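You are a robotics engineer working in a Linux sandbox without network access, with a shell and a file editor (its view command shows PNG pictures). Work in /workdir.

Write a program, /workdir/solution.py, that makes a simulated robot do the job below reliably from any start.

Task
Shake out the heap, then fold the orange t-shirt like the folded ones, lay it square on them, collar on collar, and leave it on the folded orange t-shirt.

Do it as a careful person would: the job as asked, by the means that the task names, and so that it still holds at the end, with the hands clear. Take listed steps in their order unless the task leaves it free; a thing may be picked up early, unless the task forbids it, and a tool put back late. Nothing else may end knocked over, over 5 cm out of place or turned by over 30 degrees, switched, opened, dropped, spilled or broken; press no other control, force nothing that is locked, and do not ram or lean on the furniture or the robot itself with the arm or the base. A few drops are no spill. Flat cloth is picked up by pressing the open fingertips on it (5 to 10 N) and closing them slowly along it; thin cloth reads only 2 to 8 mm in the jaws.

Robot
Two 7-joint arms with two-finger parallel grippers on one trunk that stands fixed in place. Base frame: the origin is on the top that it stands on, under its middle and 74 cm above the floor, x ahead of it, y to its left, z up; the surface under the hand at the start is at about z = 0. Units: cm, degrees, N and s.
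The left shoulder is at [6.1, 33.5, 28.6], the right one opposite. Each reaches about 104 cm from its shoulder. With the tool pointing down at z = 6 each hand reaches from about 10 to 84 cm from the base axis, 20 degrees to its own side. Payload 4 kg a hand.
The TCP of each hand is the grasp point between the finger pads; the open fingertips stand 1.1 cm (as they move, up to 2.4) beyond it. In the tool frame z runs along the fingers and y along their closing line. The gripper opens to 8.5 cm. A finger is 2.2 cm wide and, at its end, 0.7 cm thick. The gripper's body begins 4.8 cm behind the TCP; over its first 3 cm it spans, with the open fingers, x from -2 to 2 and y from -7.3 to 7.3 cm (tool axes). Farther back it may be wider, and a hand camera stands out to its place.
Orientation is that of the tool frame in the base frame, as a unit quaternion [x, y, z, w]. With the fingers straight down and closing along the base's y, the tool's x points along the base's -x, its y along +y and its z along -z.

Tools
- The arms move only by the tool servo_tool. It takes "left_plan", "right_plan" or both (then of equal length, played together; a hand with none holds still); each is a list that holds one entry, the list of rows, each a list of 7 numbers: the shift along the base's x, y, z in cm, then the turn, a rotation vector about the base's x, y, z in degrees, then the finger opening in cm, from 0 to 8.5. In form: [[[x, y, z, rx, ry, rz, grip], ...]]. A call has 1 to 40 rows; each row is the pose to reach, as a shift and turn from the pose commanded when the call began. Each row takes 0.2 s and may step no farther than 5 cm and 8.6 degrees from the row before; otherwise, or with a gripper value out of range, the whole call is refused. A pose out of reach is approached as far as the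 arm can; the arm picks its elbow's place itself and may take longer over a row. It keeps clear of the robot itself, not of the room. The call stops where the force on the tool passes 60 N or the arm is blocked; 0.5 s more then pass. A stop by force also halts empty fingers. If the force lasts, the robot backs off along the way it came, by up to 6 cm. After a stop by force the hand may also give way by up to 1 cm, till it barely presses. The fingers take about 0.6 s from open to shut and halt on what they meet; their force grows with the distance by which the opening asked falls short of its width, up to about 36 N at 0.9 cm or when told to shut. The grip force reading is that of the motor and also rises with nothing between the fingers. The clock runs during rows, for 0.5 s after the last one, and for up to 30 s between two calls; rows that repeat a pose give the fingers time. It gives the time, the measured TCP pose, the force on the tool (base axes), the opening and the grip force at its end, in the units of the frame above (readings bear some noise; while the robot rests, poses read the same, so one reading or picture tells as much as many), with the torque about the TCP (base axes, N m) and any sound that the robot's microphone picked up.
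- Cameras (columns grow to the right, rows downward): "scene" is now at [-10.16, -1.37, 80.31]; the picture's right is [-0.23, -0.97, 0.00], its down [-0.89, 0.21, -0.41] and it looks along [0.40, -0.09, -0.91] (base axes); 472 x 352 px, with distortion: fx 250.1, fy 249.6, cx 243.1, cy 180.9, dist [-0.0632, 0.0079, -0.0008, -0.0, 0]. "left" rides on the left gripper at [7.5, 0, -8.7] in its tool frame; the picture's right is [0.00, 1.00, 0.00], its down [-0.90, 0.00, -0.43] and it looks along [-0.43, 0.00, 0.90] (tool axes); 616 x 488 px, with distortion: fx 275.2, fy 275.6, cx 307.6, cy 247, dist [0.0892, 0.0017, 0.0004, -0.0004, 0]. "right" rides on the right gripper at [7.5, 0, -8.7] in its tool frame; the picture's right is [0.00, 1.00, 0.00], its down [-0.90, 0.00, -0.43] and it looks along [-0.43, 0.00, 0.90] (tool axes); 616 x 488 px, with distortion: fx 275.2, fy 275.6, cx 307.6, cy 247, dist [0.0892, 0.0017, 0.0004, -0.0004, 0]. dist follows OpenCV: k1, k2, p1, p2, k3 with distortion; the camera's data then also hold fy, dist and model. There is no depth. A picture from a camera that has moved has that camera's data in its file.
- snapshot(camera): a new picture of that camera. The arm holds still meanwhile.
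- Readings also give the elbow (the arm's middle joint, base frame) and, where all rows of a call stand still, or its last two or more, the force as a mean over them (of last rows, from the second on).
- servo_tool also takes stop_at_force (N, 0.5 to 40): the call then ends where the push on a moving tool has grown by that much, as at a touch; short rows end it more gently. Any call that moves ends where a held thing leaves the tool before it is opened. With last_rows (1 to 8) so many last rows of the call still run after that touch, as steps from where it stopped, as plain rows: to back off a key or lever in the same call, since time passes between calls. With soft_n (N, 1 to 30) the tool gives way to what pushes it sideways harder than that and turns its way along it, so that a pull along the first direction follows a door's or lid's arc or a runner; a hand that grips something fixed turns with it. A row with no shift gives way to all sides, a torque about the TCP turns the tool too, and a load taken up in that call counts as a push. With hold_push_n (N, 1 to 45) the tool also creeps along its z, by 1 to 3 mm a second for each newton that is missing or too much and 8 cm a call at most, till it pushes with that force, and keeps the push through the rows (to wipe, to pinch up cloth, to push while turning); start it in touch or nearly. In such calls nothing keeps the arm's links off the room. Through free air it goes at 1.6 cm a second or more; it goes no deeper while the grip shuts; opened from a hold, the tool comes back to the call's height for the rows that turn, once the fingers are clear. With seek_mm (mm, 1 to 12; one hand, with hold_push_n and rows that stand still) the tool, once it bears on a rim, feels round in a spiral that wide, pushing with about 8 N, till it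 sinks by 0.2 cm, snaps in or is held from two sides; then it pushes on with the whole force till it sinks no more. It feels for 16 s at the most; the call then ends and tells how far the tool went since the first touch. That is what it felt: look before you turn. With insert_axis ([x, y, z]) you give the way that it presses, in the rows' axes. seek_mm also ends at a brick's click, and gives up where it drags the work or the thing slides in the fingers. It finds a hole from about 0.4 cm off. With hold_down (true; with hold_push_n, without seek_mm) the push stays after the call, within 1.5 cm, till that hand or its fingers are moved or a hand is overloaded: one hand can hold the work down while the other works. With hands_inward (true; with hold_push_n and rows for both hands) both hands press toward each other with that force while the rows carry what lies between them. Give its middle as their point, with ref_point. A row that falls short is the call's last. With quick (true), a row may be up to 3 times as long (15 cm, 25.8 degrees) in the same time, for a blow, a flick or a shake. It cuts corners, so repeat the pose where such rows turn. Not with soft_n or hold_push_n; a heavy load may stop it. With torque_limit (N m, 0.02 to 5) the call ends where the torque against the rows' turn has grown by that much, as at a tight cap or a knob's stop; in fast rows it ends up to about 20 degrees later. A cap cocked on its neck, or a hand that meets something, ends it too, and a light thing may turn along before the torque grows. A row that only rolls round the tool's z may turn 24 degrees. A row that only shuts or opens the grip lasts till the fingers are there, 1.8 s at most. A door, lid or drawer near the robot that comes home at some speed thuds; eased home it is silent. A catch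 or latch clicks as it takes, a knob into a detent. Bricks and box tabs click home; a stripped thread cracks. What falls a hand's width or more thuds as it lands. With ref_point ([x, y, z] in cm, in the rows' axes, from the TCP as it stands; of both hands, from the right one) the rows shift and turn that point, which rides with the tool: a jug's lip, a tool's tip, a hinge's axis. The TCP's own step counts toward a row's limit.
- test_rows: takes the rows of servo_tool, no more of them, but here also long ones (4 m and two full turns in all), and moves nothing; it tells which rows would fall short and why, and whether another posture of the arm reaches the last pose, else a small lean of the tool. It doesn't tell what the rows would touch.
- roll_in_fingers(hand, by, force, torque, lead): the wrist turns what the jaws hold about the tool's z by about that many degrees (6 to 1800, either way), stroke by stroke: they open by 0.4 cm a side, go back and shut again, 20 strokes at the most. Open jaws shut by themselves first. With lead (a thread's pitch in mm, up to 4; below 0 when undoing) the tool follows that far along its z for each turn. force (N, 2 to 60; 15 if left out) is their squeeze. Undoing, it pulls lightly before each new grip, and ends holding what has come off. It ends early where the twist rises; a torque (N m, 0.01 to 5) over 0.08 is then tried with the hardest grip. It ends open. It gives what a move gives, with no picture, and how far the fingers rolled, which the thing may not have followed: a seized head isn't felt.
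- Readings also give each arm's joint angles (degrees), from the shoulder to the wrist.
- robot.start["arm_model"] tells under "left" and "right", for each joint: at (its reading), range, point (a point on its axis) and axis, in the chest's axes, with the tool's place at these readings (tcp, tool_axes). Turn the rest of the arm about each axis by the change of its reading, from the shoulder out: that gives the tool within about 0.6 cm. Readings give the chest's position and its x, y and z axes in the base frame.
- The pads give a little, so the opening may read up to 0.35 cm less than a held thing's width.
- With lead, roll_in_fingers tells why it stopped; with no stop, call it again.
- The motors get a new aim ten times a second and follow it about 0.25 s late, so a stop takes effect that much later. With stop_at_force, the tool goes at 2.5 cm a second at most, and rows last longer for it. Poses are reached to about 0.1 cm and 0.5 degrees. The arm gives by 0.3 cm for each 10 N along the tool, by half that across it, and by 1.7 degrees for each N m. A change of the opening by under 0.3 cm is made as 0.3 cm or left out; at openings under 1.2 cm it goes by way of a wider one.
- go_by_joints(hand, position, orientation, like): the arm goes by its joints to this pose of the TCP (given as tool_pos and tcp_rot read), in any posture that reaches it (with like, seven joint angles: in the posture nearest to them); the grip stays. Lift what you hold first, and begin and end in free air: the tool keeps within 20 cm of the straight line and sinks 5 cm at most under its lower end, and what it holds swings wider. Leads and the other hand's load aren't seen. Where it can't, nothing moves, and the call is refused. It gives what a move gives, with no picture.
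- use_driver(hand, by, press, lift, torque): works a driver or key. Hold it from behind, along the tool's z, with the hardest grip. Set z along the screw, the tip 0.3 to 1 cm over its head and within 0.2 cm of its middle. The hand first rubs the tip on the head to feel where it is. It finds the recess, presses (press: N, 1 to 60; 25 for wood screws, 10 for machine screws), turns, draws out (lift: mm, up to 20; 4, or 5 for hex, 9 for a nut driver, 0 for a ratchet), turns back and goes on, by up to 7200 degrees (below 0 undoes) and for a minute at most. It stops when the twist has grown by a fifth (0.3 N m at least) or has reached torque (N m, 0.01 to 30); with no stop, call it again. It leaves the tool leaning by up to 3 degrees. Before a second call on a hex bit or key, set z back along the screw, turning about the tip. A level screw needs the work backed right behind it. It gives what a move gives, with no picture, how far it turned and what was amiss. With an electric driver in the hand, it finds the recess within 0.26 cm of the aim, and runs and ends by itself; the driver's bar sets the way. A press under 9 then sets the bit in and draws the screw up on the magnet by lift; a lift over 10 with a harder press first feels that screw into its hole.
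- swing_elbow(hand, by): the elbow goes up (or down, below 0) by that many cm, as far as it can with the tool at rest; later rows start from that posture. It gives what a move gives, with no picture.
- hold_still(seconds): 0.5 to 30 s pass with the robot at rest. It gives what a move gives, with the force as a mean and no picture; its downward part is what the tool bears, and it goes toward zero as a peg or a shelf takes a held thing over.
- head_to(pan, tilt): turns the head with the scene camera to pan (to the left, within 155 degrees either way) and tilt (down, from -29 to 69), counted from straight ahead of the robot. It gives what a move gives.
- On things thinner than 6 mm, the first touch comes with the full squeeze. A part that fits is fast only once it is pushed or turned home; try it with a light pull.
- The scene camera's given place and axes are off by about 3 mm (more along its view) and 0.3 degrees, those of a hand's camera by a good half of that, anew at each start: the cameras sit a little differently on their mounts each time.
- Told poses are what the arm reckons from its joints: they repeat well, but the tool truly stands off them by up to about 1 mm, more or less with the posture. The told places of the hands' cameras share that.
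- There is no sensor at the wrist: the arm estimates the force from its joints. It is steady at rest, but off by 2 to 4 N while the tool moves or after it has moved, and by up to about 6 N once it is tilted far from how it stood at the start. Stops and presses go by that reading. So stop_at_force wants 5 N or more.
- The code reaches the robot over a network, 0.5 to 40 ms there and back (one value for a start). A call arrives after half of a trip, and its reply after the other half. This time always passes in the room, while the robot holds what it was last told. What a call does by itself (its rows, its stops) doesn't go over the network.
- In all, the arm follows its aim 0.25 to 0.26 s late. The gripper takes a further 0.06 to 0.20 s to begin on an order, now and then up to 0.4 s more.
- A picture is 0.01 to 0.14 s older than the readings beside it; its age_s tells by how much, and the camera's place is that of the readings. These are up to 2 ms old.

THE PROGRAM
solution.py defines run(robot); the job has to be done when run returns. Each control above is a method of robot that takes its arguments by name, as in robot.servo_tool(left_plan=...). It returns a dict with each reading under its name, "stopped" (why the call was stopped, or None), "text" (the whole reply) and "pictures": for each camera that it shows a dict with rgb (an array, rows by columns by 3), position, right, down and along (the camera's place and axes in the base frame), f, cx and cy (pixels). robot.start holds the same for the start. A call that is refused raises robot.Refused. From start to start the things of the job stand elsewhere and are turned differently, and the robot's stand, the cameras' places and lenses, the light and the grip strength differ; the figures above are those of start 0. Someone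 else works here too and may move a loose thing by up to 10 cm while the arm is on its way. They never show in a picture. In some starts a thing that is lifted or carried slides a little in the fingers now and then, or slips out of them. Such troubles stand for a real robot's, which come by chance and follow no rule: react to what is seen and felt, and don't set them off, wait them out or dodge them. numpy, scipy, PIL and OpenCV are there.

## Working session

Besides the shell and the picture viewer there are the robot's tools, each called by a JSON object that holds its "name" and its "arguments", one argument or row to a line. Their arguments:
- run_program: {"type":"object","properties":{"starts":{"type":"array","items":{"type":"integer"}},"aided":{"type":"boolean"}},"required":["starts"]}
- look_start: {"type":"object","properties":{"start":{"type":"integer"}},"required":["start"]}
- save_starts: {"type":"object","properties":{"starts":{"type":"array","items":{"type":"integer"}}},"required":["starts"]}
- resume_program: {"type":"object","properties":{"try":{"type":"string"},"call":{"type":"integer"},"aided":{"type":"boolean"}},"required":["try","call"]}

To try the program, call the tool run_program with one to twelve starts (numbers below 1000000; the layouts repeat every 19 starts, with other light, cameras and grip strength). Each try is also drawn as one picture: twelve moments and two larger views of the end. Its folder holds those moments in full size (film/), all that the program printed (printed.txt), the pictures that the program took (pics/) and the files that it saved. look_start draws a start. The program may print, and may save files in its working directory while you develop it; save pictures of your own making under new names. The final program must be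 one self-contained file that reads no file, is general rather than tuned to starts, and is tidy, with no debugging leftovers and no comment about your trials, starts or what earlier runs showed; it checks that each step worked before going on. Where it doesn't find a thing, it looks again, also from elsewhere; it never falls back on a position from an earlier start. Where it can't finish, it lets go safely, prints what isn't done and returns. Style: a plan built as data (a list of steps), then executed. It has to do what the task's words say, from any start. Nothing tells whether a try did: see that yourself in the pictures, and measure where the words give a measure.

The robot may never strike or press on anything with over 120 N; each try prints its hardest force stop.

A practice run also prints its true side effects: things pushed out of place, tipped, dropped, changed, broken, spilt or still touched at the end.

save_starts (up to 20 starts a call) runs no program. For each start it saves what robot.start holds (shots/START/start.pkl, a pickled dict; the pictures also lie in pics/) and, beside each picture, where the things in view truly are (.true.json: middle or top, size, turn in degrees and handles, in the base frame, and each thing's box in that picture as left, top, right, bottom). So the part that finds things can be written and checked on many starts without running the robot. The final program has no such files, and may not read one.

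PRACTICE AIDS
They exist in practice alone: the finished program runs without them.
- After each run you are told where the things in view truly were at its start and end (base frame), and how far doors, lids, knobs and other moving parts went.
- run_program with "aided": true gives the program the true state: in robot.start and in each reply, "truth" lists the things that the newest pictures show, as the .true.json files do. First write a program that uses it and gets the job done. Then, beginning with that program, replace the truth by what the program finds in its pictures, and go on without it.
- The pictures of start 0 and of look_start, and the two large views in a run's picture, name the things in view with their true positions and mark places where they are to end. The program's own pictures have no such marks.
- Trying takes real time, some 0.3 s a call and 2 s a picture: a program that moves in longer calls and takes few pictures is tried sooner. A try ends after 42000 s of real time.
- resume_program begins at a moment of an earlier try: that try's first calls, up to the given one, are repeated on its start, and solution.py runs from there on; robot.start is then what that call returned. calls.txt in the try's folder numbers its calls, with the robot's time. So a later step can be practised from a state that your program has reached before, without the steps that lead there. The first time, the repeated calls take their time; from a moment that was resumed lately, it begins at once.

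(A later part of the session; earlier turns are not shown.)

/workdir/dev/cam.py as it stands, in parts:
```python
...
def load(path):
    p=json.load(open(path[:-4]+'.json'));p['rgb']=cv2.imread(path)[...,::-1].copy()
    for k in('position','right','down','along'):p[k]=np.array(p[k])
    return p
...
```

```bash
cd /workdir; cat dev/sim.py; cat dev/go.py dev/two.sh dev/show.sh dev/mont.py dev/cam.py
```

```text
"""local stand-in for the robot and the cloth"""
import sys,os,pickle,json,time,numpy as np,cv2
sys.path.insert(0,'/workdir/dev')
from scipy.spatial.transform import Rotation as Rot,Slerp
from kin import Arm
from fake import ik
from cloth import *
import cam
HANDS=('left','right')
def tipz(g):return float(np.interp(g,[0,2,4,6,8.5],[2.4,2.33,2.14,1.8,1.1]))
def un(v):return v/np.linalg.norm(v)
def texture():
    s=8;T=np.zeros((2,72*s,80*s,3),np.uint8);T[:]=(238,112,38)
    r=lambda v:int((22-v)*s)
    for k in(0,1):
        for a,b in((-17,-22),(-28,-33.5)):T[k,r(a):r(b)]=(205,205,205)
    t=np.zeros((30,190),np.uint8);cv2.putText(t,'SITE CREW',(2,26),0,1.1,255,4);t=cv2.resize(t,(int(20.5*s),4*s))
    T[1,r(2):r(2)+4*s,int(29.75*s):int(29.75*s)+t.shape[1]][t>127]=(75,50,45)
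    for d in(7.5,9.5):cv2.ellipse(T[1],(40*s,r(19)),(int(d*s),int((d+1)*s)),0,0,180,(200,88,28),2)
    return T
TEX=texture()
def tube(a,b,r,n=10,k=6):
    d=un(b-a);e=un(np.cross(d,[.3,.5,.81]));f=np.cross(d,e);t=np.arange(n)*2*np.pi/n;ring=np.outer(np.cos(t),e)+np.outer(np.sin(t),f)
    L=[(a-d*r,0.01),(a-d*r*.7,.7*r)]+[(a+(b-a)*i/k,r) for i in range(k+1)]+[(b+d*r*.7,.7*r),(b+d*r,.01)]
    V=np.vstack([c+ring*q for c,q in L]);T=[]
    for i in range(len(L)-1):
        for j in range(n):p,q=i*n+j,i*n+(j+1)%n;T+=[(p,q,p+n),(q,q+n,p+n)]
    return V,np.array(T,np.int64)
def normals(V,T):
    N=np.zeros_like(V);n=np.cross(V[T[:,1]]-V[T[:,0]],V[T[:,2]]-V[T[:,0]])
    for k in range(3):np.add.at(N,T[:,k],n)
    return N/(np.linalg.norm(N,axis=1)[:,None]+1e-9)
class Refused(Exception):pass
class Sim:
    Refused=Refused
    def __init__(s,start=0,seed=0,out=None,heap=True,first=(12,17),**kw):
        s.first=first
        s.rs=np.random.RandomState(seed);s.dropped={};s.e0={};s.out=out;s.no=start%19
        d=pickle.load(open(f'/workdir/shots/{s.no}/start.pkl','rb'));s.d0=d
        tr=json.load(open(f'/workdir/shots/{s.no}/pics/000_scene.true.json'))['things']
        for c in HANDS:tr+=json.load(open(f'/workdir/shots/{s.no}/pics/000_{c}.true.json'))['things']
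        f=[t for t in tr if t['name'].startswith('folded') and t['centre'][2]>2][0]
        s.pile=np.array(f['centre'][:2]+[0.]);s.pyaw=np.radians(f['yaw']-90)
        hp=[t for t in tr if 'work' in t['name']];s.heap0=np.array(hp[0]['centre']) if hp else s.pile+[0,63,0]
        s.arm={h:Arm(d['arm_model'][h]) for h in HANDS};s.q={h:np.array(d['arm_model'][h]['at']) for h in HANDS}
        s.P={};s.R={}
        for h in HANDS:s.P[h],s.R[h]=s.arm[h].fk(s.q[h])[:2]
        s.g={h:8.5 for h in HANDS};s.gc=dict(s.g);s.held={h:None for h in HANDS};s.pan,s.tilt=d['head pan, tilt'];s.t=0;s.active=0;s.film=[];s.tf=0;s.npic=0;s.calls=0;s.notes=[];s.layers=9
        s.c=Cloth(**kw)
        a=s.pyaw*.4;s.tax=np.array([np.cos(a),np.sin(a),0]);s.tay=np.array([-np.sin(a),np.cos(a),0])
        s.tc=s.pile+s.tax*(24-40)+s.tay*(np.linalg.norm((s.heap0-s.pile)[:2])+15-67.5)
        s.boxes();s.asleep=0
        if heap=='odd':s.make_heap()
        elif heap:s.real_heap()
        s.start=s.read();s.start['pictures']={c:s.picture(c) for c in('scene','left','right')};s.start['arm_model']=d['arm_model']
    def boxes(s):
        s.pax=np.array([np.cos(s.pyaw),np.sin(s.pyaw),0]);s.pay=np.array([-s.pax[1],s.pax[0],0])
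        s.c.BX=p4([s.tc+[0,0,-3],[40,67.5,3],s.tax,s.pile+s.pax*1.2+[0,0,1],[16.2,13.2,2.2],s.pax])
    def make_heap(s):
        c=s.c;k=s.rs.randint(4);fn=f'/tmp/heap{k}.npy'
        if not os.path.exists(fn):
            rs=np.random.RandomState(k);i=c.near(*[(0,-12),(3,-16),(-4,-8),(8,-20)][k]);c.x[:,:3]=np.c_[c.U-c.U[i],60+rs.rand(c.n)*.1];c.w[i]=0;BX=c.BX;c.BX=p4([[0,0,-3],[99,99,3],[1,0,0]]);dm=c.damp;c.damp=4
            for _ in range(200):c.step()
            c.tv[i,2]=-40
            for _ in range(120):c.step()
            c.w[i]=1
            for _ in range(80):c.step()
            c.BX=BX;c.damp=dm;np.save(fn,c.x)
        x=np.load(fn);x[:,:2]-=x[:,:2].mean(0);x[:,:3]=Rot.from_euler('z',s.rs.uniform(0,6.28)).apply(x[:,:3]);x[:,:2]+=s.heap0[:2];c.x[:]=x;c.v[:]=0;s.asleep=99
    def real_heap(s):
        c=s.c;k=s.rs.randint(2);fn=f'/tmp/rheap{k}_{s.first[0]}.npy';j=c.near(*s.first)
        if not os.path.exists(fn):
            s.make_heap();BX=c.BX;c.BX=p4([[0,0,-3],[299,299,3],[1,0,0]]);dm=c.damp;c.damp=4;m=c.x[:,:2].mean(0)
            d=un(c.x[j,:2]-m);c.w[j]=0
            for goal,n in((np.r_[c.x[j,:2],14],60),(np.r_[m+d*22,6],80),(np.r_[m+d*25,.4],40)):
                c.tv[j,:3]=(goal-c.x[j,:3])/(n*.01)
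                for _ in range(n):c.step()
            c.w[j]=1
            for _ in range(60):c.step()
            c.BX=BX;c.damp=dm;np.save(fn,c.x)
        x=np.load(fn);x[:,:2]-=x[:,:2].mean(0);x[:,:3]=Rot.from_euler('z',np.arctan2(-.8,-.6)-np.arctan2(x[j,1],x[j,0])+s.rs.uniform(-.3,.3)).apply(x[:,:3]);x[:,:2]+=s.heap0[:2]+[4,5];c.x[:]=x;c.v[:]=0;s.asleep=99
    # ---- physics
    def caps(s,h):
        p,R,g=s.P[h],s.R[h],s.g[h];L=lambda x,y,z:p+R@[x,y,z];t=tipz(g)
        o=[(L(x,k*(g/2+.45),t-.5),L(x,k*(g/2+.7),-4),.5) for k in(1,-1) for x in(-.6,.6)]
        o+=[(L(0,k*(g/2+1),-4),L(0,k*3,-9),1.6) for k in(1,-1)]
        return o+[(L(0,0,-9),L(0,0,-27),4.2),(L(7.5,-3,-10),L(7.5,3,-10),1.5)]
    def links(s,h):
        P=s.arm[h].fk(s.q[h])[2];b=P[0].copy();b[2]=2
        return[(b,P[1],4.6),(P[1],P[3],4.6),(P[3],P[5],4.0)]
    def floor_at(s,p):
        d=p-s.pile-s.pax*1.2
        if abs(d@s.pax)<16.8 and abs(d@s.pay)<13.8:return 3.7
        return 0.
    def grip(s,h,dt):
        c=s.c;g0=s.g[h];H=s.held[h];R=s.R[h];p=s.P[h]
        lo=0 if H is None else .25
        g=g0+np.clip(max(s.gc[h],lo)-g0,-14*dt,14*dt);s.g[h]=g
        if g>g0+1e-9 and H is not None and g>1.0:c.w[H['i']]=1;s.held[h]=H=None
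        if g<g0-1e-9 and H is None and s.t>s.dropped.get(h,-9)+2 and s.gc[h]<2.6 and g0>.5:
            q=(c.x[:,:3]-p)@R;t=tipz(g0);tip=p+R[:,2]*t;low=tip[2]-abs(R[2,1])*g0/2;press=low<s.floor_at(tip)+1.0
            m=(abs(q[:,0])<1.35)&(abs(q[:,1])<g0/2+.4)&(q[:,2]>-3)&(q[:,2]<(t+1.8 if press else t))&(c.w>0)
            if m.any():
                H=s.held[h]={'i':np.where(m)[0],'q':q[m],'g':g0,'press':press and q[m][:,2].min()>t-2.5};c.w[m]=0
                s.notes.append(f"{s.t:.1f} {h} grips {m.sum()} at "+str(sorted({tuple((np.round(u/4)*4).astype(int).tolist()) for u in c.U[m]})))
        if H is not None:
            q=H['q'].copy();k=max(g,.9)/H['g'] if H['g']>.9 else 1
            if H['press']:q[:,2]+=tipz(g)-tipz(H['g'])-np.maximum(0,H['g']/2-abs(q[:,1]))*np.sqrt(max(0,1-k*k))*.9
            q[:,1]*=k;c.tv[H['i'],:3]=(q@R.T+p-c.x[H['i'],:3])/dt
    def tick(s,dt=.01):
        c=s.c;s.t+=dt
        for h in HANDS:s.grip(h,dt)
        near=any(s.held[h] is not None or np.abs(c.x[:,:3]-s.P[h]).max(1).min()<7 for h in HANDS)
        s.asleep=0 if near or (s.asleep<30 and np.abs(c.v).max()>12) else s.asleep+1
        if s.asleep<30:
            CP=[]
            for h in HANDS:
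                k=s.caps(h)
                if s.held[h] is not None or s.P[h][2]<s.floor_at(s.P[h])+3.5:k=k[4:]
                CP+=[(a,b,(r+.35,0,0)) for a,b,r in k+s.lk[h]]
            CP+=[((-1,0,0),(-14,0,80),(3,0,0))]
            c.CP=p4(np.array(CP).reshape(-1,3));c.step(dt);s.active+=dt
        if s.out and s.t>=s.tf and s.asleep<30:s.tf=s.t+s.every;s.film.append(s.view())
    every=1.0
    def play(s,traj,grips,dur):
        """traj[h]: joints at row ends"""
        s.lk={h:s.links(h) for h in HANDS};T=np.r_[0,np.cumsum(dur)];F={};t=np.arange(0,T[-1]+.5,.01);stop=None
        for h in traj:
            k=[s.arm[h].fk(q)[:2] for q in traj[h]];ts=np.clip(t[:,None]-np.linspace(.15,.35,5),0,T[-1])
            P=np.array([a for a,_ in k]);Q=Rot.from_matrix([b for _,b in k]);tt=ts.mean(1).clip(0,T[-1])
            F[h]=(np.stack([np.interp(ts,T,P[:,j]).mean(1) for j in range(3)],1),Slerp(T,Q)(tt).as_matrix(),np.stack([np.interp(tt,T,np.array(traj[h])[:,j]) for j in range(7)],1))
        for i,ti in enumerate(t):
            for h in traj:
                s.P[h],s.R[h],s.q[h]=F[h][0][i].copy(),F[h][1][i],F[h][2][i]
                tip=s.P[h]+s.R[h][:,2]*tipz(s.g[h]);pen=s.floor_at(tip)-tip[2]+abs(s.R[h][2,1])*s.g[h]/2
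                if pen>1.2 and not any('deep' in n for n in s.notes[-2:]):s.notes.append(f'{s.t:.1f} {h} too deep {pen:.1f}')
                if grips and ti>.12:s.gc[h]=grips[h][min(len(dur)-1,np.searchsorted(T,ti-.12)-1)]
            if i%10==0:s.lk={h:s.links(h) for h in HANDS};s.clash()
            s.tick()
            if all(s.held[h] is not None for h in HANDS) and i%5==0:
                a,b=(s.held[h]['i'] for h in HANDS);c=s.c
                e=(np.linalg.norm(c.x[a,None,:3]-c.x[None,b,:3],axis=2)-np.linalg.norm(c.U[a,None]-c.U[None,b],axis=2)).max()
                key=(id(a),id(b));s.e0.setdefault(key,(e,a,b))
                if e>max(3.5,s.e0[key][0]+2.5):h=HANDS[s.rs.randint(2)];s.drop(h);stop=f'stopped in row 1 ({h} hand): the held thing left the tool';s.notes.append(f'{s.t:.1f} torn out of {h}')
            if s.slip and s.t>s.slip[0]:
                hs=[h for h in HANDS if s.held[h] is not None and s.P[h][2]>12]
                if hs:s.slip.pop(0);s.drop(hs[0]);stop=f'stopped in row 1 ({hs[0]} hand): the held thing left the tool';s.notes.append(f'{s.t:.1f} slipped')
            if stop:
                for _ in range(50):s.tick()
                break
        return stop
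    slip=None
    def drop(s,h):s.dropped[h]=s.t;s.c.w[s.held[h]['i']]=1;s.held[h]=None
    def clash(s):
        A={h:s.lk[h]+s.caps(h)[4:] for h in HANDS};pts=lambda k:(np.vstack([np.linspace(a,b,9) for a,b,r in k]),np.repeat([r for a,b,r in k],9))
        (a,ra),(b,rb)=pts(A['left']),pts(A['right']);d=(np.linalg.norm(a[:,None]-b[None],axis=2)-ra[:,None]-rb[None]).min()
        if d<1 and not any('clash' in n for n in s.notes[-2:]):s.notes.append(f'{s.t:.1f} arms clash {d:.1f}')
        for h in HANDS:
            a,r=pts(A[h][1:]);z=(a[:,2]-r).min()
            if z<0 and not any('table' in n for n in s.notes[-2:]):s.notes.append(f'{s.t:.1f} {h} hits table {z:.1f}')
    # ---- interface
    def read(s,stop=None,text=''):
        o={'time_s':round(s.t,1),'stopped':stop,'text':text,'head pan, tilt':[s.pan,s.tilt],'pictures':{},'chest position':[0,0,28.59],'chest axes':np.eye(3).tolist()}
        for h in HANDS:
            tip=s.P[h]+s.R[h][:,2]*tipz(s.g[h]);pen=s.floor_at(tip)+.3-tip[2]
            o.update({h+'_tool_pos':s.P[h].round(2).tolist(),h+'_tcp_rot':Rot.from_matrix(s.R[h]).as_quat().round(4).tolist(),h+'_contact_force':[0,0,round(max(0,pen)*20,1)],h+'_finger_gap':round(float(s.g[h]),2),h+'_joint angles':s.q[h].round(1).tolist(),h+'_elbow':s.arm[h].fk(s.q[h])[2][3].round(1).tolist()})
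        c=s.c;at=lambda *u:c.x[c.near(*u),:3].round(1).tolist()
        o['truth']=[{'name':'orange work t-shirt','own_corners':[at(24,-47),at(-24,-47),at(-36.9,2.9),at(36.9,2.9)],'neck':at(0,16),'lies_open':0},{'name':'folded orange t-shirt','centre':[*s.pile[:2],2.9],'yaw':90+np.degrees(s.pyaw)}]
        return o
    def rows(s,kw,check=True):
        traj={};grips={};short={}
        for h in HANDS:
            if kw.get(h+'_plan') is None:continue
            rows=np.array(kw[h+'_plan'][0],float);k=3 if kw.get('quick') else 1
            if check:
                r=np.vstack([np.zeros(7),rows]);Q=Rot.from_rotvec(r[:,3:6],degrees=True)
                if len(rows)>40 or np.linalg.norm(np.diff(r[:,:3],axis=0),axis=1).max()>5*k+1e-6 or np.degrees((Q[1:]*Q[:-1].inv()).magnitude()).max()>8.6*k+1e-6 or rows[:,6].min()<0 or rows[:,6].max()>8.5:raise Refused('bad rows')
            q=s.q[h];traj[h]=[q];grips[h]=rows[:,6]
            for i,row in enumerate(rows):
                p=s.P[h]+row[:3];R=Rot.from_rotvec(row[3:6],degrees=True).as_matrix()@s.R[h];q,t,r=ik(s.arm[h],q,p,R);traj[h].append(q)
                e=np.linalg.norm(t-p)+Rot.from_matrix(R@r.T).magnitude()*10
                if e>.5:short.setdefault(h,[]).append((i+1,round(float(e),1),q.round().astype(int).tolist()))
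        return traj,grips,short
    def servo_tool(s,**kw):
        traj,grips,short=s.rows(kw);n=len(next(iter(grips.values())));s.calls+=1
        for h in short:s.notes.append(f'{s.t:.1f} {h} short {max(short[h],key=lambda r:r[1])}')
        dur=np.max([np.abs(np.diff(traj[h],axis=0)).max(1)/70 for h in traj]+[np.full(n,.2)],axis=0)
        return s.read(s.play(traj,grips,dur))
    def test_rows(s,**kw):
        short=s.rows(kw,False)[2];o=s.read(text='every row is in reach' if not short else 'would fall short '+str(short))
        for h in short:o[h+' hand would fall short']=short[h]
        return o
    def go_by_joints(s,hand,position,orientation,like=None):
        q,t,r=ik(s.arm[hand],s.q[hand] if like is None else like,np.array(position),Rot.from_quat(orientation).as_matrix(),200)
        if np.linalg.norm(t-position)>.5:raise Refused('out of reach')
        s.play({hand:list(np.linspace(s.q[hand],q,11))},None,np.full(10,max(.1,np.abs(q-s.q[hand]).max()/200)));return s.read()
    def wait(s,t):
        s.lk={h:s.links(h) for h in HANDS}
        for _ in range(int(t*100)):s.tick()
    def hold_still(s,seconds):s.wait(seconds);return s.read()
    def head_to(s,pan,tilt):
        if not(-29<=tilt<=69):raise Refused('tilt')
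        s.pan,s.tilt=pan,tilt;s.wait(1.3);return s.read()
    def snapshot(s,camera):
        o={'pictures':{},'text':'','stopped':None,'truth':s.read()['truth']};p=o['pictures'][camera]=s.picture(camera);s.wait(.05)
        if s.out:
            s.npic+=1;n=f'{s.out}/{s.npic:03d}_{camera}';cam.save(n+'.png',p['rgb']);json.dump({k:np.asarray(v).tolist() for k,v in p.items() if k!='rgb'},open(n+'.json','w'))
        return o
    # ---- pictures
    def picture(s,c):
        p={k:v for k,v in s.d0['pictures'][c].items()};H,W=p['rgb'].shape[:2]
        if c=='scene':
            a,t=np.radians([s.pan,s.tilt]);al=np.array([np.cos(a)*np.cos(t),np.sin(a)*np.cos(t),-np.sin(t)]);r=np.array([np.sin(a),-np.cos(a),0]);d=np.cross(al,r)
            p.update(position=np.array([-16,0,87.5])+9*al-2.5*d,right=r,down=d,along=al)
        else:R=s.R[c];p.update(position=s.P[c]+R@[7.5,0,-8.7],right=R[:,1].copy(),down=R@[-.9028,0,-.43],along=R@[-.43,0,.9028])
        q=dict(p);q['position']=p['position']+s.camoff.get(c,0)
        p['rgb']=s.render(q,W,H,c);return p
    camoff={}
    _rays={}
    def render(s,p,W,H,own=None,arms=True):
        key=(W,H,p['f'])
        if key not in s._rays:
            g=np.stack(np.meshgrid(np.arange(W),np.arange(H)),-1).reshape(-1,1,2).astype(float)
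            s._rays[key]=cv2.undistortPoints(g,np.array([[p['f'],0,p['cx']],[0,p['fy'],p['cy']],[0,0,1]]),np.array(p['dist'],float))[:,0]
        xy=s._rays[key];D=xy[:,:1]*p['right']+xy[:,1:]*p['down']+p['along'];o=p['position'];t=np.where(D[:,2]<-1e-3,-o[2]/np.minimum(D[:,2],-1e-3),1e5)
        X=o+D*t[:,None]-s.tc;a,b=X@s.tax,X@s.tay;tab=(abs(a)<40)&(abs(b)<67.5)
        im=np.where(tab[:,None],np.array([214,184,140.])*(1+.04*np.sin(a*1.7+np.sin(b*.1)*3))[:,None],[128,124,118.]);Z=np.where(tab,1/t,1e-5);G=np.zeros((W*H,4));ID=np.zeros(W*H,np.int64)
        Lt=un(np.array([-.5,.3,.8]))
        def draw(V,T,U,id0):
            Q=p4(cam.project(p,V));z=(V-o)@p['along'];Q[:,2]=np.where((z>1)&(Q[:,0]>-9e3),1/np.maximum(z,1),-1);A=p4(U);N=normals(V,T);A[:,2]=abs(N@Lt)*.6+abs(((V-o)*N).sum(1))/np.linalg.norm(V-o,axis=1)*.4
            raster(Q,A,T,len(T),W,H,Z,G,ID,id0)
        c=s.c;draw(c.x[:,:3],c.T,c.U,2)
        U=c.U.copy();U[:,0]=np.clip(U[:,0],-13.75,13.75);U[:,1]=np.maximum(U[:,1],-17.3);k=abs(c.U[:,0])>13.75;U[k,1]=np.minimum(U[k,1],15.4)
        for z,dy in((3.7,0),(2.8,0),(1.9,-.7),(.8,-.7)):draw(s.pile-np.outer(U[:,1]-.85,s.pax)+np.outer(U[:,0]+dy,s.pay)+[0,0,z],c.T,U,2)
        if arms:
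            for h in HANDS:
                k=s.caps(h)
                for a,b,r in s.links(h)+[(s.P[h]-s.R[h][:,2]*18,s.P[h]-s.R[h][:,2]*31,4.3)]:V,T=tube(a,b,r);draw(V,T,V[:,:2],4)
                for a,b,r in k[:6]+[(k[6][0]-s.R[h][:,2]*2,k[6][0]-s.R[h][:,2]*8,3.6)]+([k[7]] if own!=h else []):V,T=tube(a,b,r);draw(V,T,V[:,:2],6)
        m=(ID==2)|(ID==3);im[m]=TEX[3-ID[m],np.clip((22-G[m,1])*8,0,575).astype(int),np.clip((G[m,0]+40)*8,0,639).astype(int)]
        im[(ID==4)|(ID==5)]=(222,214,210);im[ID>5]=(40,38,38);m=ID>0;im[m]*=(.55+.5*G[m,2])[:,None]
        im=im.reshape(H,W,3);Zd=(1/Z).reshape(H,W).clip(0,200).astype(np.float32);im*=(1-.3*np.clip((Zd-cv2.GaussianBlur(np.minimum(Zd,cv2.erode(Zd,np.ones((7,7)))+4),(0,0),2))/1.5,0,1)*(Zd<200))[...,None]
        return np.clip(cv2.GaussianBlur(im,(0,0),.7)+s.rs.randn(H,W,3)*2,0,255).astype(np.uint8)
    def free(s,o,at,f,W,H,arms=True,up=(0,0,1)):
        o=np.array(o,float);al=un(at-o);r=un(np.cross(al,up))
        return s.render(dict(position=o,along=al,right=r,down=np.cross(al,r),f=f,fy=f,cx=W/2,cy=H/2,dist=[0]*5),W,H,arms=arms)
    eye=(150,70,90)
    def view(s):
        at=s.pile+[0,15,25];im=s.free(at+s.eye-[30,0,25],at,430,320,260);cv2.putText(im,f'{s.t:.1f}',(3,14),0,.5,(0,255,0),1);return im
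    def topview(s,f=3000,arms=False):return s.free(s.pile+[0,0,400],s.pile+[0,0,0.],f,640,520,arms,s.pax)
    def score(s):
        d=s.c.x[:,:3]-s.pile;a,b=d@s.pax,d@s.pay;n=s.c.near(0,16)
        return f'along {a.min():.1f}..{a.max():.1f} (+-18.2) across {b.min():.1f}..{b.max():.1f} (+-13.8) top {d[:,2].max():.1f} neck {a[n]:.1f},{b[n]:.1f},{d[n,2]:.1f}'
    def sheet(s,name='/workdir/pics/a.png',cols=6,extra=(),n=24):
        f=[s.film[i] for i in np.unique(np.linspace(0,len(s.film)-1,n).astype(int))] if s.film else []
        while len(f)%cols:f.append(f[0]*0)
        rows=[np.hstack(f[i:i+cols]) for i in range(0,len(f),cols)]
        if len(extra):e=np.hstack(extra);rows.append(np.pad(e,((0,0),(0,max(0,320*cols-e.shape[1])),(0,0)))[:,:320*cols])
        cam.save(name,np.vstack(rows))
    def hang(s,pts):
        """put the shirt into both hands: pts[h]=(u,v)"""
        c=s.c;a,b=(np.array(pts[h],float) for h in HANDS);d=un(b-a);n=np.array([-d[1],d[0]]);n*=np.sign(((c.U-a)@n).mean());e=un(s.P['right']-s.P['left'])
        k=np.linalg.norm(s.P['right']-s.P['left'])/np.linalg.norm(b-a)
        c.x[:,:3]=s.P['left']+np.outer((c.U-a)@d*k,e)+np.outer((c.U-a)@n,[0,0,-1])+s.rs.randn(c.n,3)*.05;c.v[:]=0
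        for h in HANDS:
            m=np.where(np.linalg.norm(c.U-pts[h],axis=1)<1.6)[0];c.w[m]=0;s.held[h]={'i':m,'q':(c.x[m,:3]-s.P[h])@s.R[h],'g':.5,'press':False};s.g[h]=.25;s.gc[h]=0
        s.asleep=0
    def place(s,h,p,R,like=(0,20,0,90,0,70,0)):
        s.q[h],s.P[h],s.R[h]=ik(s.arm[h],like,np.array(p,float),R.as_matrix(),300)
if __name__=='__main__':
    t=time.time();s=Sim(8);print(time.time()-t)
    import mont
    mont.mont([s.start['pictures'][c]['rgb'][...,::-1] for c in('scene','left','right')]+[s.d0['pictures'][c]['rgb'][...,::-1] for c in('scene','left','right')],3)
"""python3 dev/go.py START SEED [heap file]: run dev/sol.py on the local stand-in"""
import sys,os,shutil;sys.path.insert(0,'/workdir/dev')
from sim import *
import sol
st,seed=int(sys.argv[1]),int(sys.argv[2]);kw=eval('dict('+(sys.argv[3] if len(sys.argv)>3 else '')+')');slip=kw.pop('slip',None)
out=f'/tmp/go{st}_{seed}';shutil.rmtree(out,True);os.makedirs(out)
s=Sim(st,seed,out=out,**kw);s.slip=slip
try:sol.run(s)
finally:
    print(f'RESULT {s.score()} t {s.t:.0f} active {s.active:.0f}',*[n[:150] for n in s.notes],sep='\n')
    s.sheet(out+'/sheet.png',cols=8,extra=[s.topview(2400)[100:420]],n=32);im=cv2.imread(out+'/sheet.png');cv2.imwrite(out+'/sheet.png',cv2.resize(im,None,fx=.7,fy=.7,interpolation=cv2.INTER_AREA))
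#!/bin/bash
# two.sh "8 0" "4 1": run two local tries at once
i=0; for a in "$@"; do i=$((i+1)); timeout 550 python3 /workdir/dev/go.py $a > /tmp/o$i.txt 2>&1 & done; wait
for k in $(seq $i); do echo "--- $k"; grep -v '^   [lr] \|snap\| rows $\| rows  $\|^TEST\|^push' /tmp/o$k.txt | cut -c1-170 | tail -${N:-60}; done
#!/bin/bash
# show.sh RUN : compact log
awk '/^   [lr] /{sub(/ q\[.*/,""); printf " |%s",$0; next} /snap scene/ && last ~ /snap/ {next} {printf "\n%s",$0; last=$0}' /workdir/runs/$1/printed.txt | sed 's/   / /g; s/, /,/g; s/array//g' | cut -c1-${W:-175}; echo
import sys,cv2,numpy as np
def mont(files,cols=3,w=616,h=488,out='/workdir/pics/a.png'):
    ims=[]
    for f in files:
        im=cv2.imread(f) if isinstance(f,str) else f
        k=min(w/im.shape[1],h/im.shape[0]);im=cv2.resize(im,None,fx=k,fy=k,interpolation=cv2.INTER_CUBIC if k>1 else cv2.INTER_AREA)
        c=np.zeros((h,w,3),np.uint8);c[:min(h,im.shape[0]),:min(w,im.shape[1])]=im[:h,:w]
        if isinstance(f,str):cv2.putText(c,'/'.join(f.split('/')[-3::2]),(3,14),0,.45,(0,255,0),1)
        ims.append(c)
    while len(ims)%cols:ims.append(ims[0]*0)
    cv2.imwrite(out,np.vstack([np.hstack(ims[i:i+cols]) for i in range(0,len(ims),cols)]))
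if __name__=='__main__':
    cols=int(sys.argv[1]);w=int(sys.argv[2]);mont(sys.argv[3:],cols,w,int(w*488/616))
import numpy as np,cv2,json
def project(p,P):
    P=np.asarray(P,float);d=P-np.asarray(p['position'])
    z=d@np.asarray(p['along']);x=d@np.asarray(p['right'])/z;y=d@np.asarray(p['down'])/z
    k1,k2,p1,p2,k3=p['dist'];r=x*x+y*y;g=1+k1*r+k2*r*r+k3*r**3
    u=x*g+2*p1*x*y+p2*(r+2*x*x);v=y*g+p1*(r+2*y*y)+2*p2*x*y
    uv=np.stack([u*p['f']+p['cx'],v*p['fy']+p['cy']],-1)
    uv[(z<1)|(r>3)]=-1e4
    return uv
def top(p,x0=-30,x1=80,y0=-90,y1=120,s=4,z=0):
    X,Y=np.meshgrid(np.arange(x1,x0,-1/s),np.arange(y1,y0,-1/s),indexing='ij')
    uv=project(p,np.stack([X,Y,X*0+z],-1)).astype(np.float32)
    return cv2.remap(p['rgb'],uv[...,0],uv[...,1],cv2.INTER_CUBIC)
def grid(im,x1,y1,s,step=10):
    im=im.copy()
    H,W=im.shape[:2]
    for x in range(-200,200,step):
        r=int((x1-x)*s)
        if 0<=r<H:
            im[r,::4]=(0,0,255);cv2.putText(im,str(x),(0,r),0,.35,(0,255,255),1)
    for y in range(-200,200,step):
        c=int((y1-y)*s)
        if 0<=c<W:
            im[::4,c]=(0,0,255);cv2.putText(im,str(y),(c,10),0,.35,(0,255,255),1)
    return im
def load(path):
    p=json.load(open(path[:-4]+'.json'));p['rgb']=cv2.imread(path)[...,::-1].copy()
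    for k in('position','right','down','along'):p[k]=np.array(p[k])
    return p
def save(n,im):cv2.imwrite(n,im[...,::-1])
```

```bash
cd /workdir; ls runs; ls runs/009_start8/pics | head -50; python3 dev/mont.py 3 520 runs/009_start8/pics/017_left.png runs/009_start4/pics/017_left.png runs/006_start3/pics/029_scene.png runs/010_start8/pics/056_scene.png runs/010_start8/pics/080_scene.png runs/010_start8/pics/104_scene.png
```

```text
002_start1
003_start0
004_start0
004_start3
004_start5
004_start8
005_start3
006_start3
007_start3
008_start4
008_start8
009_start4
009_start8
010_start4
010_start8
000_left.json
000_left.png
000_right.json
000_right.png
000_scene.json
000_scene.png
007_scene.json
007_scene.png
010_right.json
010_right.png
012_left.json
012_left.png
013_right.json
013_right.png
014_scene.json
014_scene.png
017_left.json
017_left.png
020_left.json
020_left.png
030_right.json
030_right.png
031_scene.json
031_scene.png
034_right.json
034_right.png
035_scene.json
035_scene.png
041_scene.json
041_scene.png
```

View /workdir/pics/a.png

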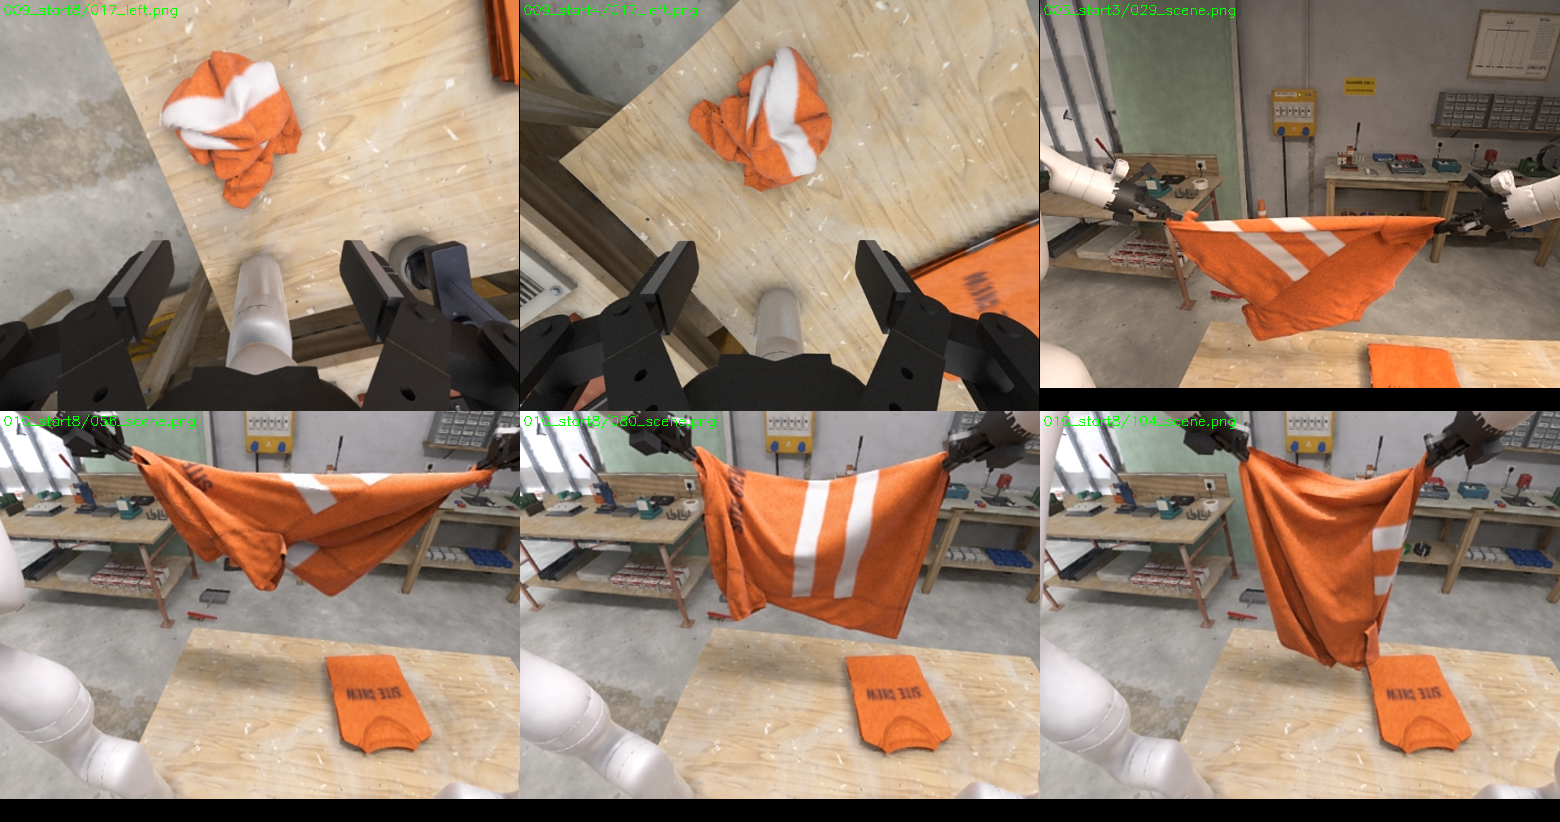

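```bash
cd /workdir; grep -h -o "T \[\[.*" runs/010_start8/printed.txt | awk '{print $NF}' | uniq -c; python3 - <<'E'
import json,numpy as np
for k in range(19):
    tr=[]
    for c in('scene','left','right'):tr+=json.load(open(f'shots/{k}/pics/000_{c}.true.json'))['things']
    w=[t for t in tr if 'work' in t['name']]
    if k==0:print(w[0])
    if w:
        w=w[0];c=np.array(w['centre']);o=np.array(w['own_corners'])
        print(k,c,o[2],round(np.linalg.norm(o[2][:2]-[6,33.5]),1),w.get('lies_open'))
E
cat runs/006_start3/printed.txt | cut -c1-220 | head -40
```

```text
      7 0.12
      2 0.08
      1 0.09
      3 0.08
      4 0.21
      1 0.48
      1 0.19
      3 0.18
      1 0.52
      2 0.13
      2 0.12
      4 0.09
      1 0.19
      1 0.18
      1 0.19
      2 0.42
{'name': 'orange work t-shirt', 'centre': [32.5, 23.4, 4.4], 'corners': [[38.5, 33.2, 0.3], [17.1, 28.0, 0.7], [26.7, 11.6, 0.9], [40.8, 18.1, 6.2]], 'top_z': 14.5, 'own_corners': [[30.6, 32.6, 0.4], [34.6, 22.6, 0.2], [18.8, 29.8, 1.2], [37.6, 30.9, 0.1]], 'lies_open': 0.12, 'neck': [30.8, 12.0, 0.4], 'box': [111, 142, 183, 226]}
0 [32.5 23.4  4.4] [18.8 29.8  1.2] 13.3 0.12
1 [36.5 82.2  4.4] [24.9 92.   1.2] 61.5 0.12
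2 [31.6 65.1  4.4] [16.7 67.3  1.2] 35.5 0.12
3 [29.  29.3  4.4] [17.8 39.6  1.2] 13.3 0.12
4 [29.  66.4  4.4] [18.5 77.4  1.2] 45.6 0.12
5 [33.2 20.6  4.4] [19.4 26.9  1.2] 14.9 0.12
6 [30.2 30.7  4.4] [16.6 37.5  1.2] 11.3 0.12
7 [27.8 69.6  4.4] [14.  75.9  1.2] 43.1 0.12
8 [37.2 28.5  4.4] [23.  33.7  1.2] 17.0 0.12
9 [33.5 74.9  4.4] [24.6 87.2  1.2] 56.8 0.12
10 [24.9 62.2  4.4] [10.  64.5  1.2] 31.3 0.12
11 [39.3 31.9  4.4] [26.2 39.5  1.2] 21.1 0.12
12 [28.1 30.   4.4] [16.5 39.7  1.2] 12.2 0.12
13 [27.7 61.7  4.4] [17.3 72.8  1.2] 40.9 0.12
14 [28.1 29.9  4.4] [14.8 37.1  1.2] 9.5 0.12
15 [37.5 26.6  4.4] [25.2 35.5  1.2] 19.3 0.12
16 [13.6 60.9  4.4] [ 4.4 72.9  1.2] 39.4 0.12
17 [39.1 33.8  4.4] [25.9 41.2  1.2] 21.3 0.12
18 [34.8 36.9  4.4] [20.9 43.   1.2] 17.7 0.12
wall 1798681625.0954974
{'stopped': None, 'text': 'right hand would fall short: row 1 (row 1: joint 4 at its end (1 is at the shoulder); short by 16.4 cm and 0.0 degrees; no clear posture reaches the last pose from here)', 'right hand would fal
TEST every row is in reach
[127s sim 35.0] path stop=None 
   left [50.04, 15.02, 84.97] F[2.7, -0.7, -0.4] gap 0.4 q[-53.9, -24.1, -34.5, 73.6, -60.1, 44.4, 33.7] 
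   right [42.08, 4.8, 22.98] F[-0.9, -1.8, -3.7] gap 8.52 q[-13.3, 42.5, -39.8, 125.4, -102.6, 40.0, 170.2]
   truth [[55.8, 14.4, 87.0], [53.4, 17.1, 48.6], [42.8, 16.3, 16.9], [53.8, 18.3, 33.4]] neck [49.4, 10.3, 24.3] open 0.07
   truth [[55.8, 14.4, 87.0], [53.4, 17.1, 48.6], [42.8, 16.3, 16.9], [53.8, 18.3, 33.5]] neck [49.4, 10.3, 24.3] open 0.07
[221s sim 37.8] path stop=None 
   left [50.05, 15.01, 84.97] F[2.4, -0.6, -0.6] gap 0.4 q[-53.9, -24.1, -34.6, 73.6, -60.0, 44.4, 33.7] 
   right [42.84, 16.78, 18.69] F[-0.7, -1.1, -3.8] gap 0.32 q[14.2, 47.4, -25.1, 116.0, -121.2, 44.2, 175.4]
   truth [[55.8, 14.4, 87.0], [53.4, 17.2, 48.6], [43.1, 19.3, 17.0], [54.2, 18.7, 33.5]] neck [48.3, 12.9, 24.0] open 0.06
   truth [[55.8, 14.4, 87.0], [53.4, 17.2, 48.6], [43.1, 19.3, 17.0], [54.2, 18.7, 33.5]] neck [48.3, 12.9, 24.0] open 0.06
66.69449302603626
[314s sim 41.8] path stop=None 
   left [48.01, 39.8, 54.98] F[0.9, -4.8, 0.2] gap 0.4 q[-38.8, 7.5, 6.8, 76.1, -53.8, 98.6, 85.3] 
   right [47.95, -26.64, 55.08] F[-1.2, 2.7, -3.4] gap 0.32 q[-22.4, -3.0, 2.9, 86.7, -50.4, 82.6, 72.8]
   truth [[52.4, 36.0, 53.2], [45.8, 19.2, 26.7], [49.1, -25.1, 52.7], [48.5, 18.9, 9.9]] neck [49.9, -12.9, 27.9] open 0.11
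   truth [[52.4, 36.0, 53.2], [45.9, 19.2, 26.6], [49.1, -25.1, 52.7], [48.6, 18.9, 9.9]] neck [49.8, -12.9, 27.9] open 0.11
[359s sim 43.1] head stop=None 
   left [48.0, 39.8, 54.99] F[0.9, -4.7, 0.2] gap 0.4 q[-38.8, 7.5, 6.8, 76.1, -53.8, 98.6, 85.3] 
   right [47.97, -26.6, 55.03] F[-0.8, 2.0, -3.4] gap 0.32 q[-22.4, -2.9, 2.8, 86.7, -50.3, 82.6, 72.8]
   truth [[52.4, 36.0, 53.2], [45.8, 19.3, 26.6], [49.1, -25.0, 52.7], [48.5, 19.0, 9.8]] neck [49.6, -12.9, 27.9] open 0.11
   truth [[52.4, 36.0, 53.2], [45.8, 19.3, 26.6], [49.1, -25.0, 52.7], [48.5, 19.0, 9.8]] neck [49.6, -12.9, 27.9] open 0.11
[578s sim 46.3] path stop=None 
   left [27.94, 42.08, 9.99] F[1.1, -3.1, 0.2] gap 0.4 q[-37.0, 29.7, 4.3, 122.7, -18.5, 54.6, 148.1] 
   right [27.97, -24.72, 9.98] F[-0.2, 2.3, -2.7] gap 0.32 q[-14.1, 24.5, -3.3, 136.3, -35.6, 40.8, 134.5]
   truth [[29.3, 37.9, 6.6], [38.5, 21.9, 0.2], [27.4, -24.1, 7.1], [48.6, 19.4, 0.1]] neck [41.9, -10.8, 0.2] open 0.39
   truth [[29.3, 37.9, 6.6], [38.5, 21.9, 0.2], [27.4, -24.1, 7.1], [48.6, 19.4, 0.1]] neck [41.9, -10.8, 0.2] open 0.39
wall 1798682206.4563084
```

```bash
cd /workdir; ls runs/006_start3/pics/*.png runs/007_start3/pics/*.png | tr '\n' ' '; ls runs/010_start8/pics/*.png | xargs -n1 basename | tr '\n' ' '; grep -n "corner" runs/010_start8/printed.txt | cut -c1-200
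```

```text
runs/006_start3/pics/018_right.png runs/006_start3/pics/022_right.png runs/006_start3/pics/026_right.png runs/006_start3/pics/029_scene.png runs/006_start3/pics/031_scene.png runs/006_start3/pics/034_scene.png runs/007_start3/pics/036_scene.png runs/007_start3/pics/040_scene.png runs/007_start3/pics/043_scene.png runs/007_start3/pics/044_left.png runs/007_start3/pics/045_right.png runs/007_start3/pics/051_left.png runs/007_start3/pics/052_right.png runs/007_start3/pics/059_right.png runs/007_start3/pics/063_left.png runs/007_start3/pics/066_left.png runs/007_start3/pics/067_right.png runs/007_start3/pics/072_scene.png 000_left.png 000_right.png 000_scene.png 006_scene.png 009_right.png 011_left.png 012_right.png 013_scene.png 016_left.png 019_left.png 031_right.png 032_scene.png 036_right.png 037_scene.png 040_right.png 041_scene.png 047_scene.png 050_scene.png 053_scene.png 056_scene.png 062_right.png 071_scene.png 074_scene.png 077_scene.png 080_scene.png 086_left.png 095_scene.png 098_scene.png 101_scene.png 104_scene.png 111_right.png 112_scene.png 115_right.png 116_scene.png 122_scene.png 125_scene.png 128_scene.png 134_right.png 137_right.png 40:== take it by both hem corners
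92:corner [49.25, -7.73, 0.0] expected [49.0, 0.02, 0.0] [1.0, -0.05, 0.0]
129:corner [53.0, -3.48, 0.0] expected [49.0, 0.02, 0.0] [0.9, -0.43, 0.0]
202:corner None expected [49.0, -54.7, 0.0] [0.82, -0.57, 0.0]
207:corner None expected [49.0, -54.7, 0.0] [0.82, -0.57, 0.0]
211:not done: take it by both hem corners the corner could not be pinched
```

```bash
cd /workdir; python3 dev/mont.py 3 520 runs/006_start3/pics/034_scene.png runs/007_start3/pics/036_scene.png runs/007_start3/pics/043_scene.png runs/007_start3/pics/044_left.png runs/007_start3/pics/045_right.png runs/007_start3/pics/072_scene.png; cut -c1-200 runs/007_start3/printed.txt | grep -v "^   truth" | head -90
```

```text
wall 1798683066.2479687
[235s sim 52.9] path stop=None 
   left [22.09, 36.09, 4.16] F[0.2, -0.3, 2.9] gap 0.36 q[-14.9, 33.9, 4.0, 136.8, -9.9, 33.4, 120.2] 
   right [24.12, -28.07, 7.98] F[-0.7, 1.6, -2.0] gap 0.32 q[-13.6, 28.3, -1.7, 136.3, -23.9, 40.9, 127.2]
[339s sim 56.8] path stop=None 
   left [29.98, 40.02, 24.95] F[-0.9, 0.4, -0.2] gap 3.96 q[-11.1, -3.7, 5.2, 121.5, 0.3, 62.5, 106.0] 
   right [44.97, 0.06, 25.03] F[-0.7, -1.0, -2.4] gap 4.0 q[63.2, 33.1, 39.8, 77.9, -20.9, 76.4, 21.9]
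[349s sim 58.4] still stop=None 
   left [29.96, 40.03, 24.9] F[-0.8, 0.3, -0.2] gap 3.96 q[-11.1, -3.6, 5.2, 121.5, 0.3, 62.5, 106.0] 
   right [44.93, 0.01, 25.04] F[-0.1, -0.9, -1.9] gap 4.0 q[63.2, 32.8, 39.7, 78.4, -21.0, 75.9, 22.2]
[355s sim 60.0] still stop=None 
   left [29.96, 40.03, 24.9] F[-0.8, 0.3, -0.2] gap 3.96 q[-11.1, -3.6, 5.2, 121.5, 0.3, 62.5, 106.0] 
   right [44.96, 0.02, 25.08] F[-0.1, -1.0, -2.2] gap 4.0 q[63.2, 32.8, 39.7, 78.4, -21.0, 75.9, 22.2]
[24.1 32.9  0.9] [57.6 18.7  0.1] [ 0.92070151 -0.39026751 -0.        ] [-0.39026751 -0.92070151  0.        ]
[369s sim 63.3] path stop=None 
   left [27.83, 30.99, 8.44] F[0.4, 0.8, -0.5] gap 4.48 q[7.0, 26.7, 4.4, 128.4, -3.7, 44.4, 0.3] 
   right [55.75, 17.65, 8.98] F[-0.7, -1.5, 0.4] gap 4.52 q[47.6, 70.4, 11.7, 24.6, -10.9, 85.5, 114.1]
[383s sim 64.3] path stop=None 
   left [25.94, 31.09, 3.23] F[0.3, 1.3, 1.4] gap 4.48 q[6.0, 34.6, 3.2, 133.7, -5.1, 31.3, 1.9] 
   right [55.54, 17.74, 3.23] F[0.6, -1.0, -0.5] gap 4.52 q[48.1, 72.8, 11.1, 29.8, -10.6, 77.9, 114.1]
[404s sim 65.1] path stop=None 
   left [25.95, 31.09, 3.28] F[0.1, 1.3, 1.2] gap 4.48 q[6.0, 34.5, 3.2, 133.8, -5.0, 31.2, 1.8] 
   right [55.73, 17.82, 2.44] F[-1.7, -1.0, 5.0] gap 4.52 q[48.0, 73.4, 11.0, 29.9, -10.6, 76.9, 114.2]
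[453s sim 66.6] path stop=None 
   left [25.95, 31.1, 3.28] F[0.1, 1.3, 1.1] gap 4.48 q[6.0, 34.5, 3.2, 133.8, -5.0, 31.2, 1.8] 
   right [55.74, 17.74, 2.68] F[0.5, 0.1, 7.4] gap 0.36 q[48.0, 72.9, 10.8, 30.6, -10.4, 76.5, 114.5]
[755s sim 74.4] path stop=None 
   left [25.74, 31.03, 2.96] F[-0.5, 1.4, 7.0] gap 0.32 q[6.2, 35.0, 3.1, 134.2, -5.0, 30.3, 1.7] 
   right [55.74, 17.73, 2.68] F[0.0, -0.4, 7.6] gap 0.32 q[48.0, 73.0, 10.8, 30.4, -10.4, 76.7, 114.5]
time_s: 74.4
left_tool_pos: [25.74, 31.03, 2.96]
left_tcp_rot: [0.986, -0.002, -0.168, -0.003]
left_contact_force: [-0.5, 1.4, 7.0]
left_mean force: [-0.24, 0.64, 6.88]
left_moment: [-0.15, -0.29, -0.05]
left_finger_gap: 0.32
left_gripper_force: 12.6
left_joint angles: [6.2, 35.0, 3.1, 134.2, -5.0, 30.3, 1.7]
left_elbow: [30.12, 30.92, 63.0]
right_tool_pos: [55.74, 17.73, 2.68]
right_tcp_rot: [0.2
[793s sim 75.5] path stop=None 
   left [25.73, 31.03, 10.73] F[0.6, 1.8, -0.3] gap 0.28 q[7.5, 21.4, 4.5, 130.9, -3.1, 47.2, -0.1] 
   right [55.57, 17.58, 10.1] F[-0.6, -1.1, -0.2] gap 0.32 q[47.9, 69.8, 12.9, 24.0, -11.9, 86.8, 114.2]
[1010s sim 80.6] path stop=stopped in row 23 (left hand): the held thing left the tool; the commanded pose is now the measured one 
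   left [52.03, 36.06, 69.99] F[0.8, 0.8, 0.3] gap 0.0 q[-11.1, 3.9, 11.2, 44.1, -26.8, 92.7, 105.8] 
   right [51.94, -10.1, 69.98] F[1.5, -1.2, -2.0] gap 0.32 q[47.6, 6.2, 24.5, 43.6, -1.5, 83.3, 72.1]
[1048s sim 81.8] head stop=None 
   left [52.03, 36.06, 69.97] F[0.6, 0.7, 0.1] gap 0.0 q[-11.1, 3.8, 11.2, 44.2, -26.8, 92.6, 105.7] 
   right [51.94, -10.09, 69.94] F[1.7, -1.0, -2.5] gap 0.32 q[47.5, 6.2, 24.5, 43.5, -1.6, 83.3, 72.2]
wall 1798684115.9031808
```

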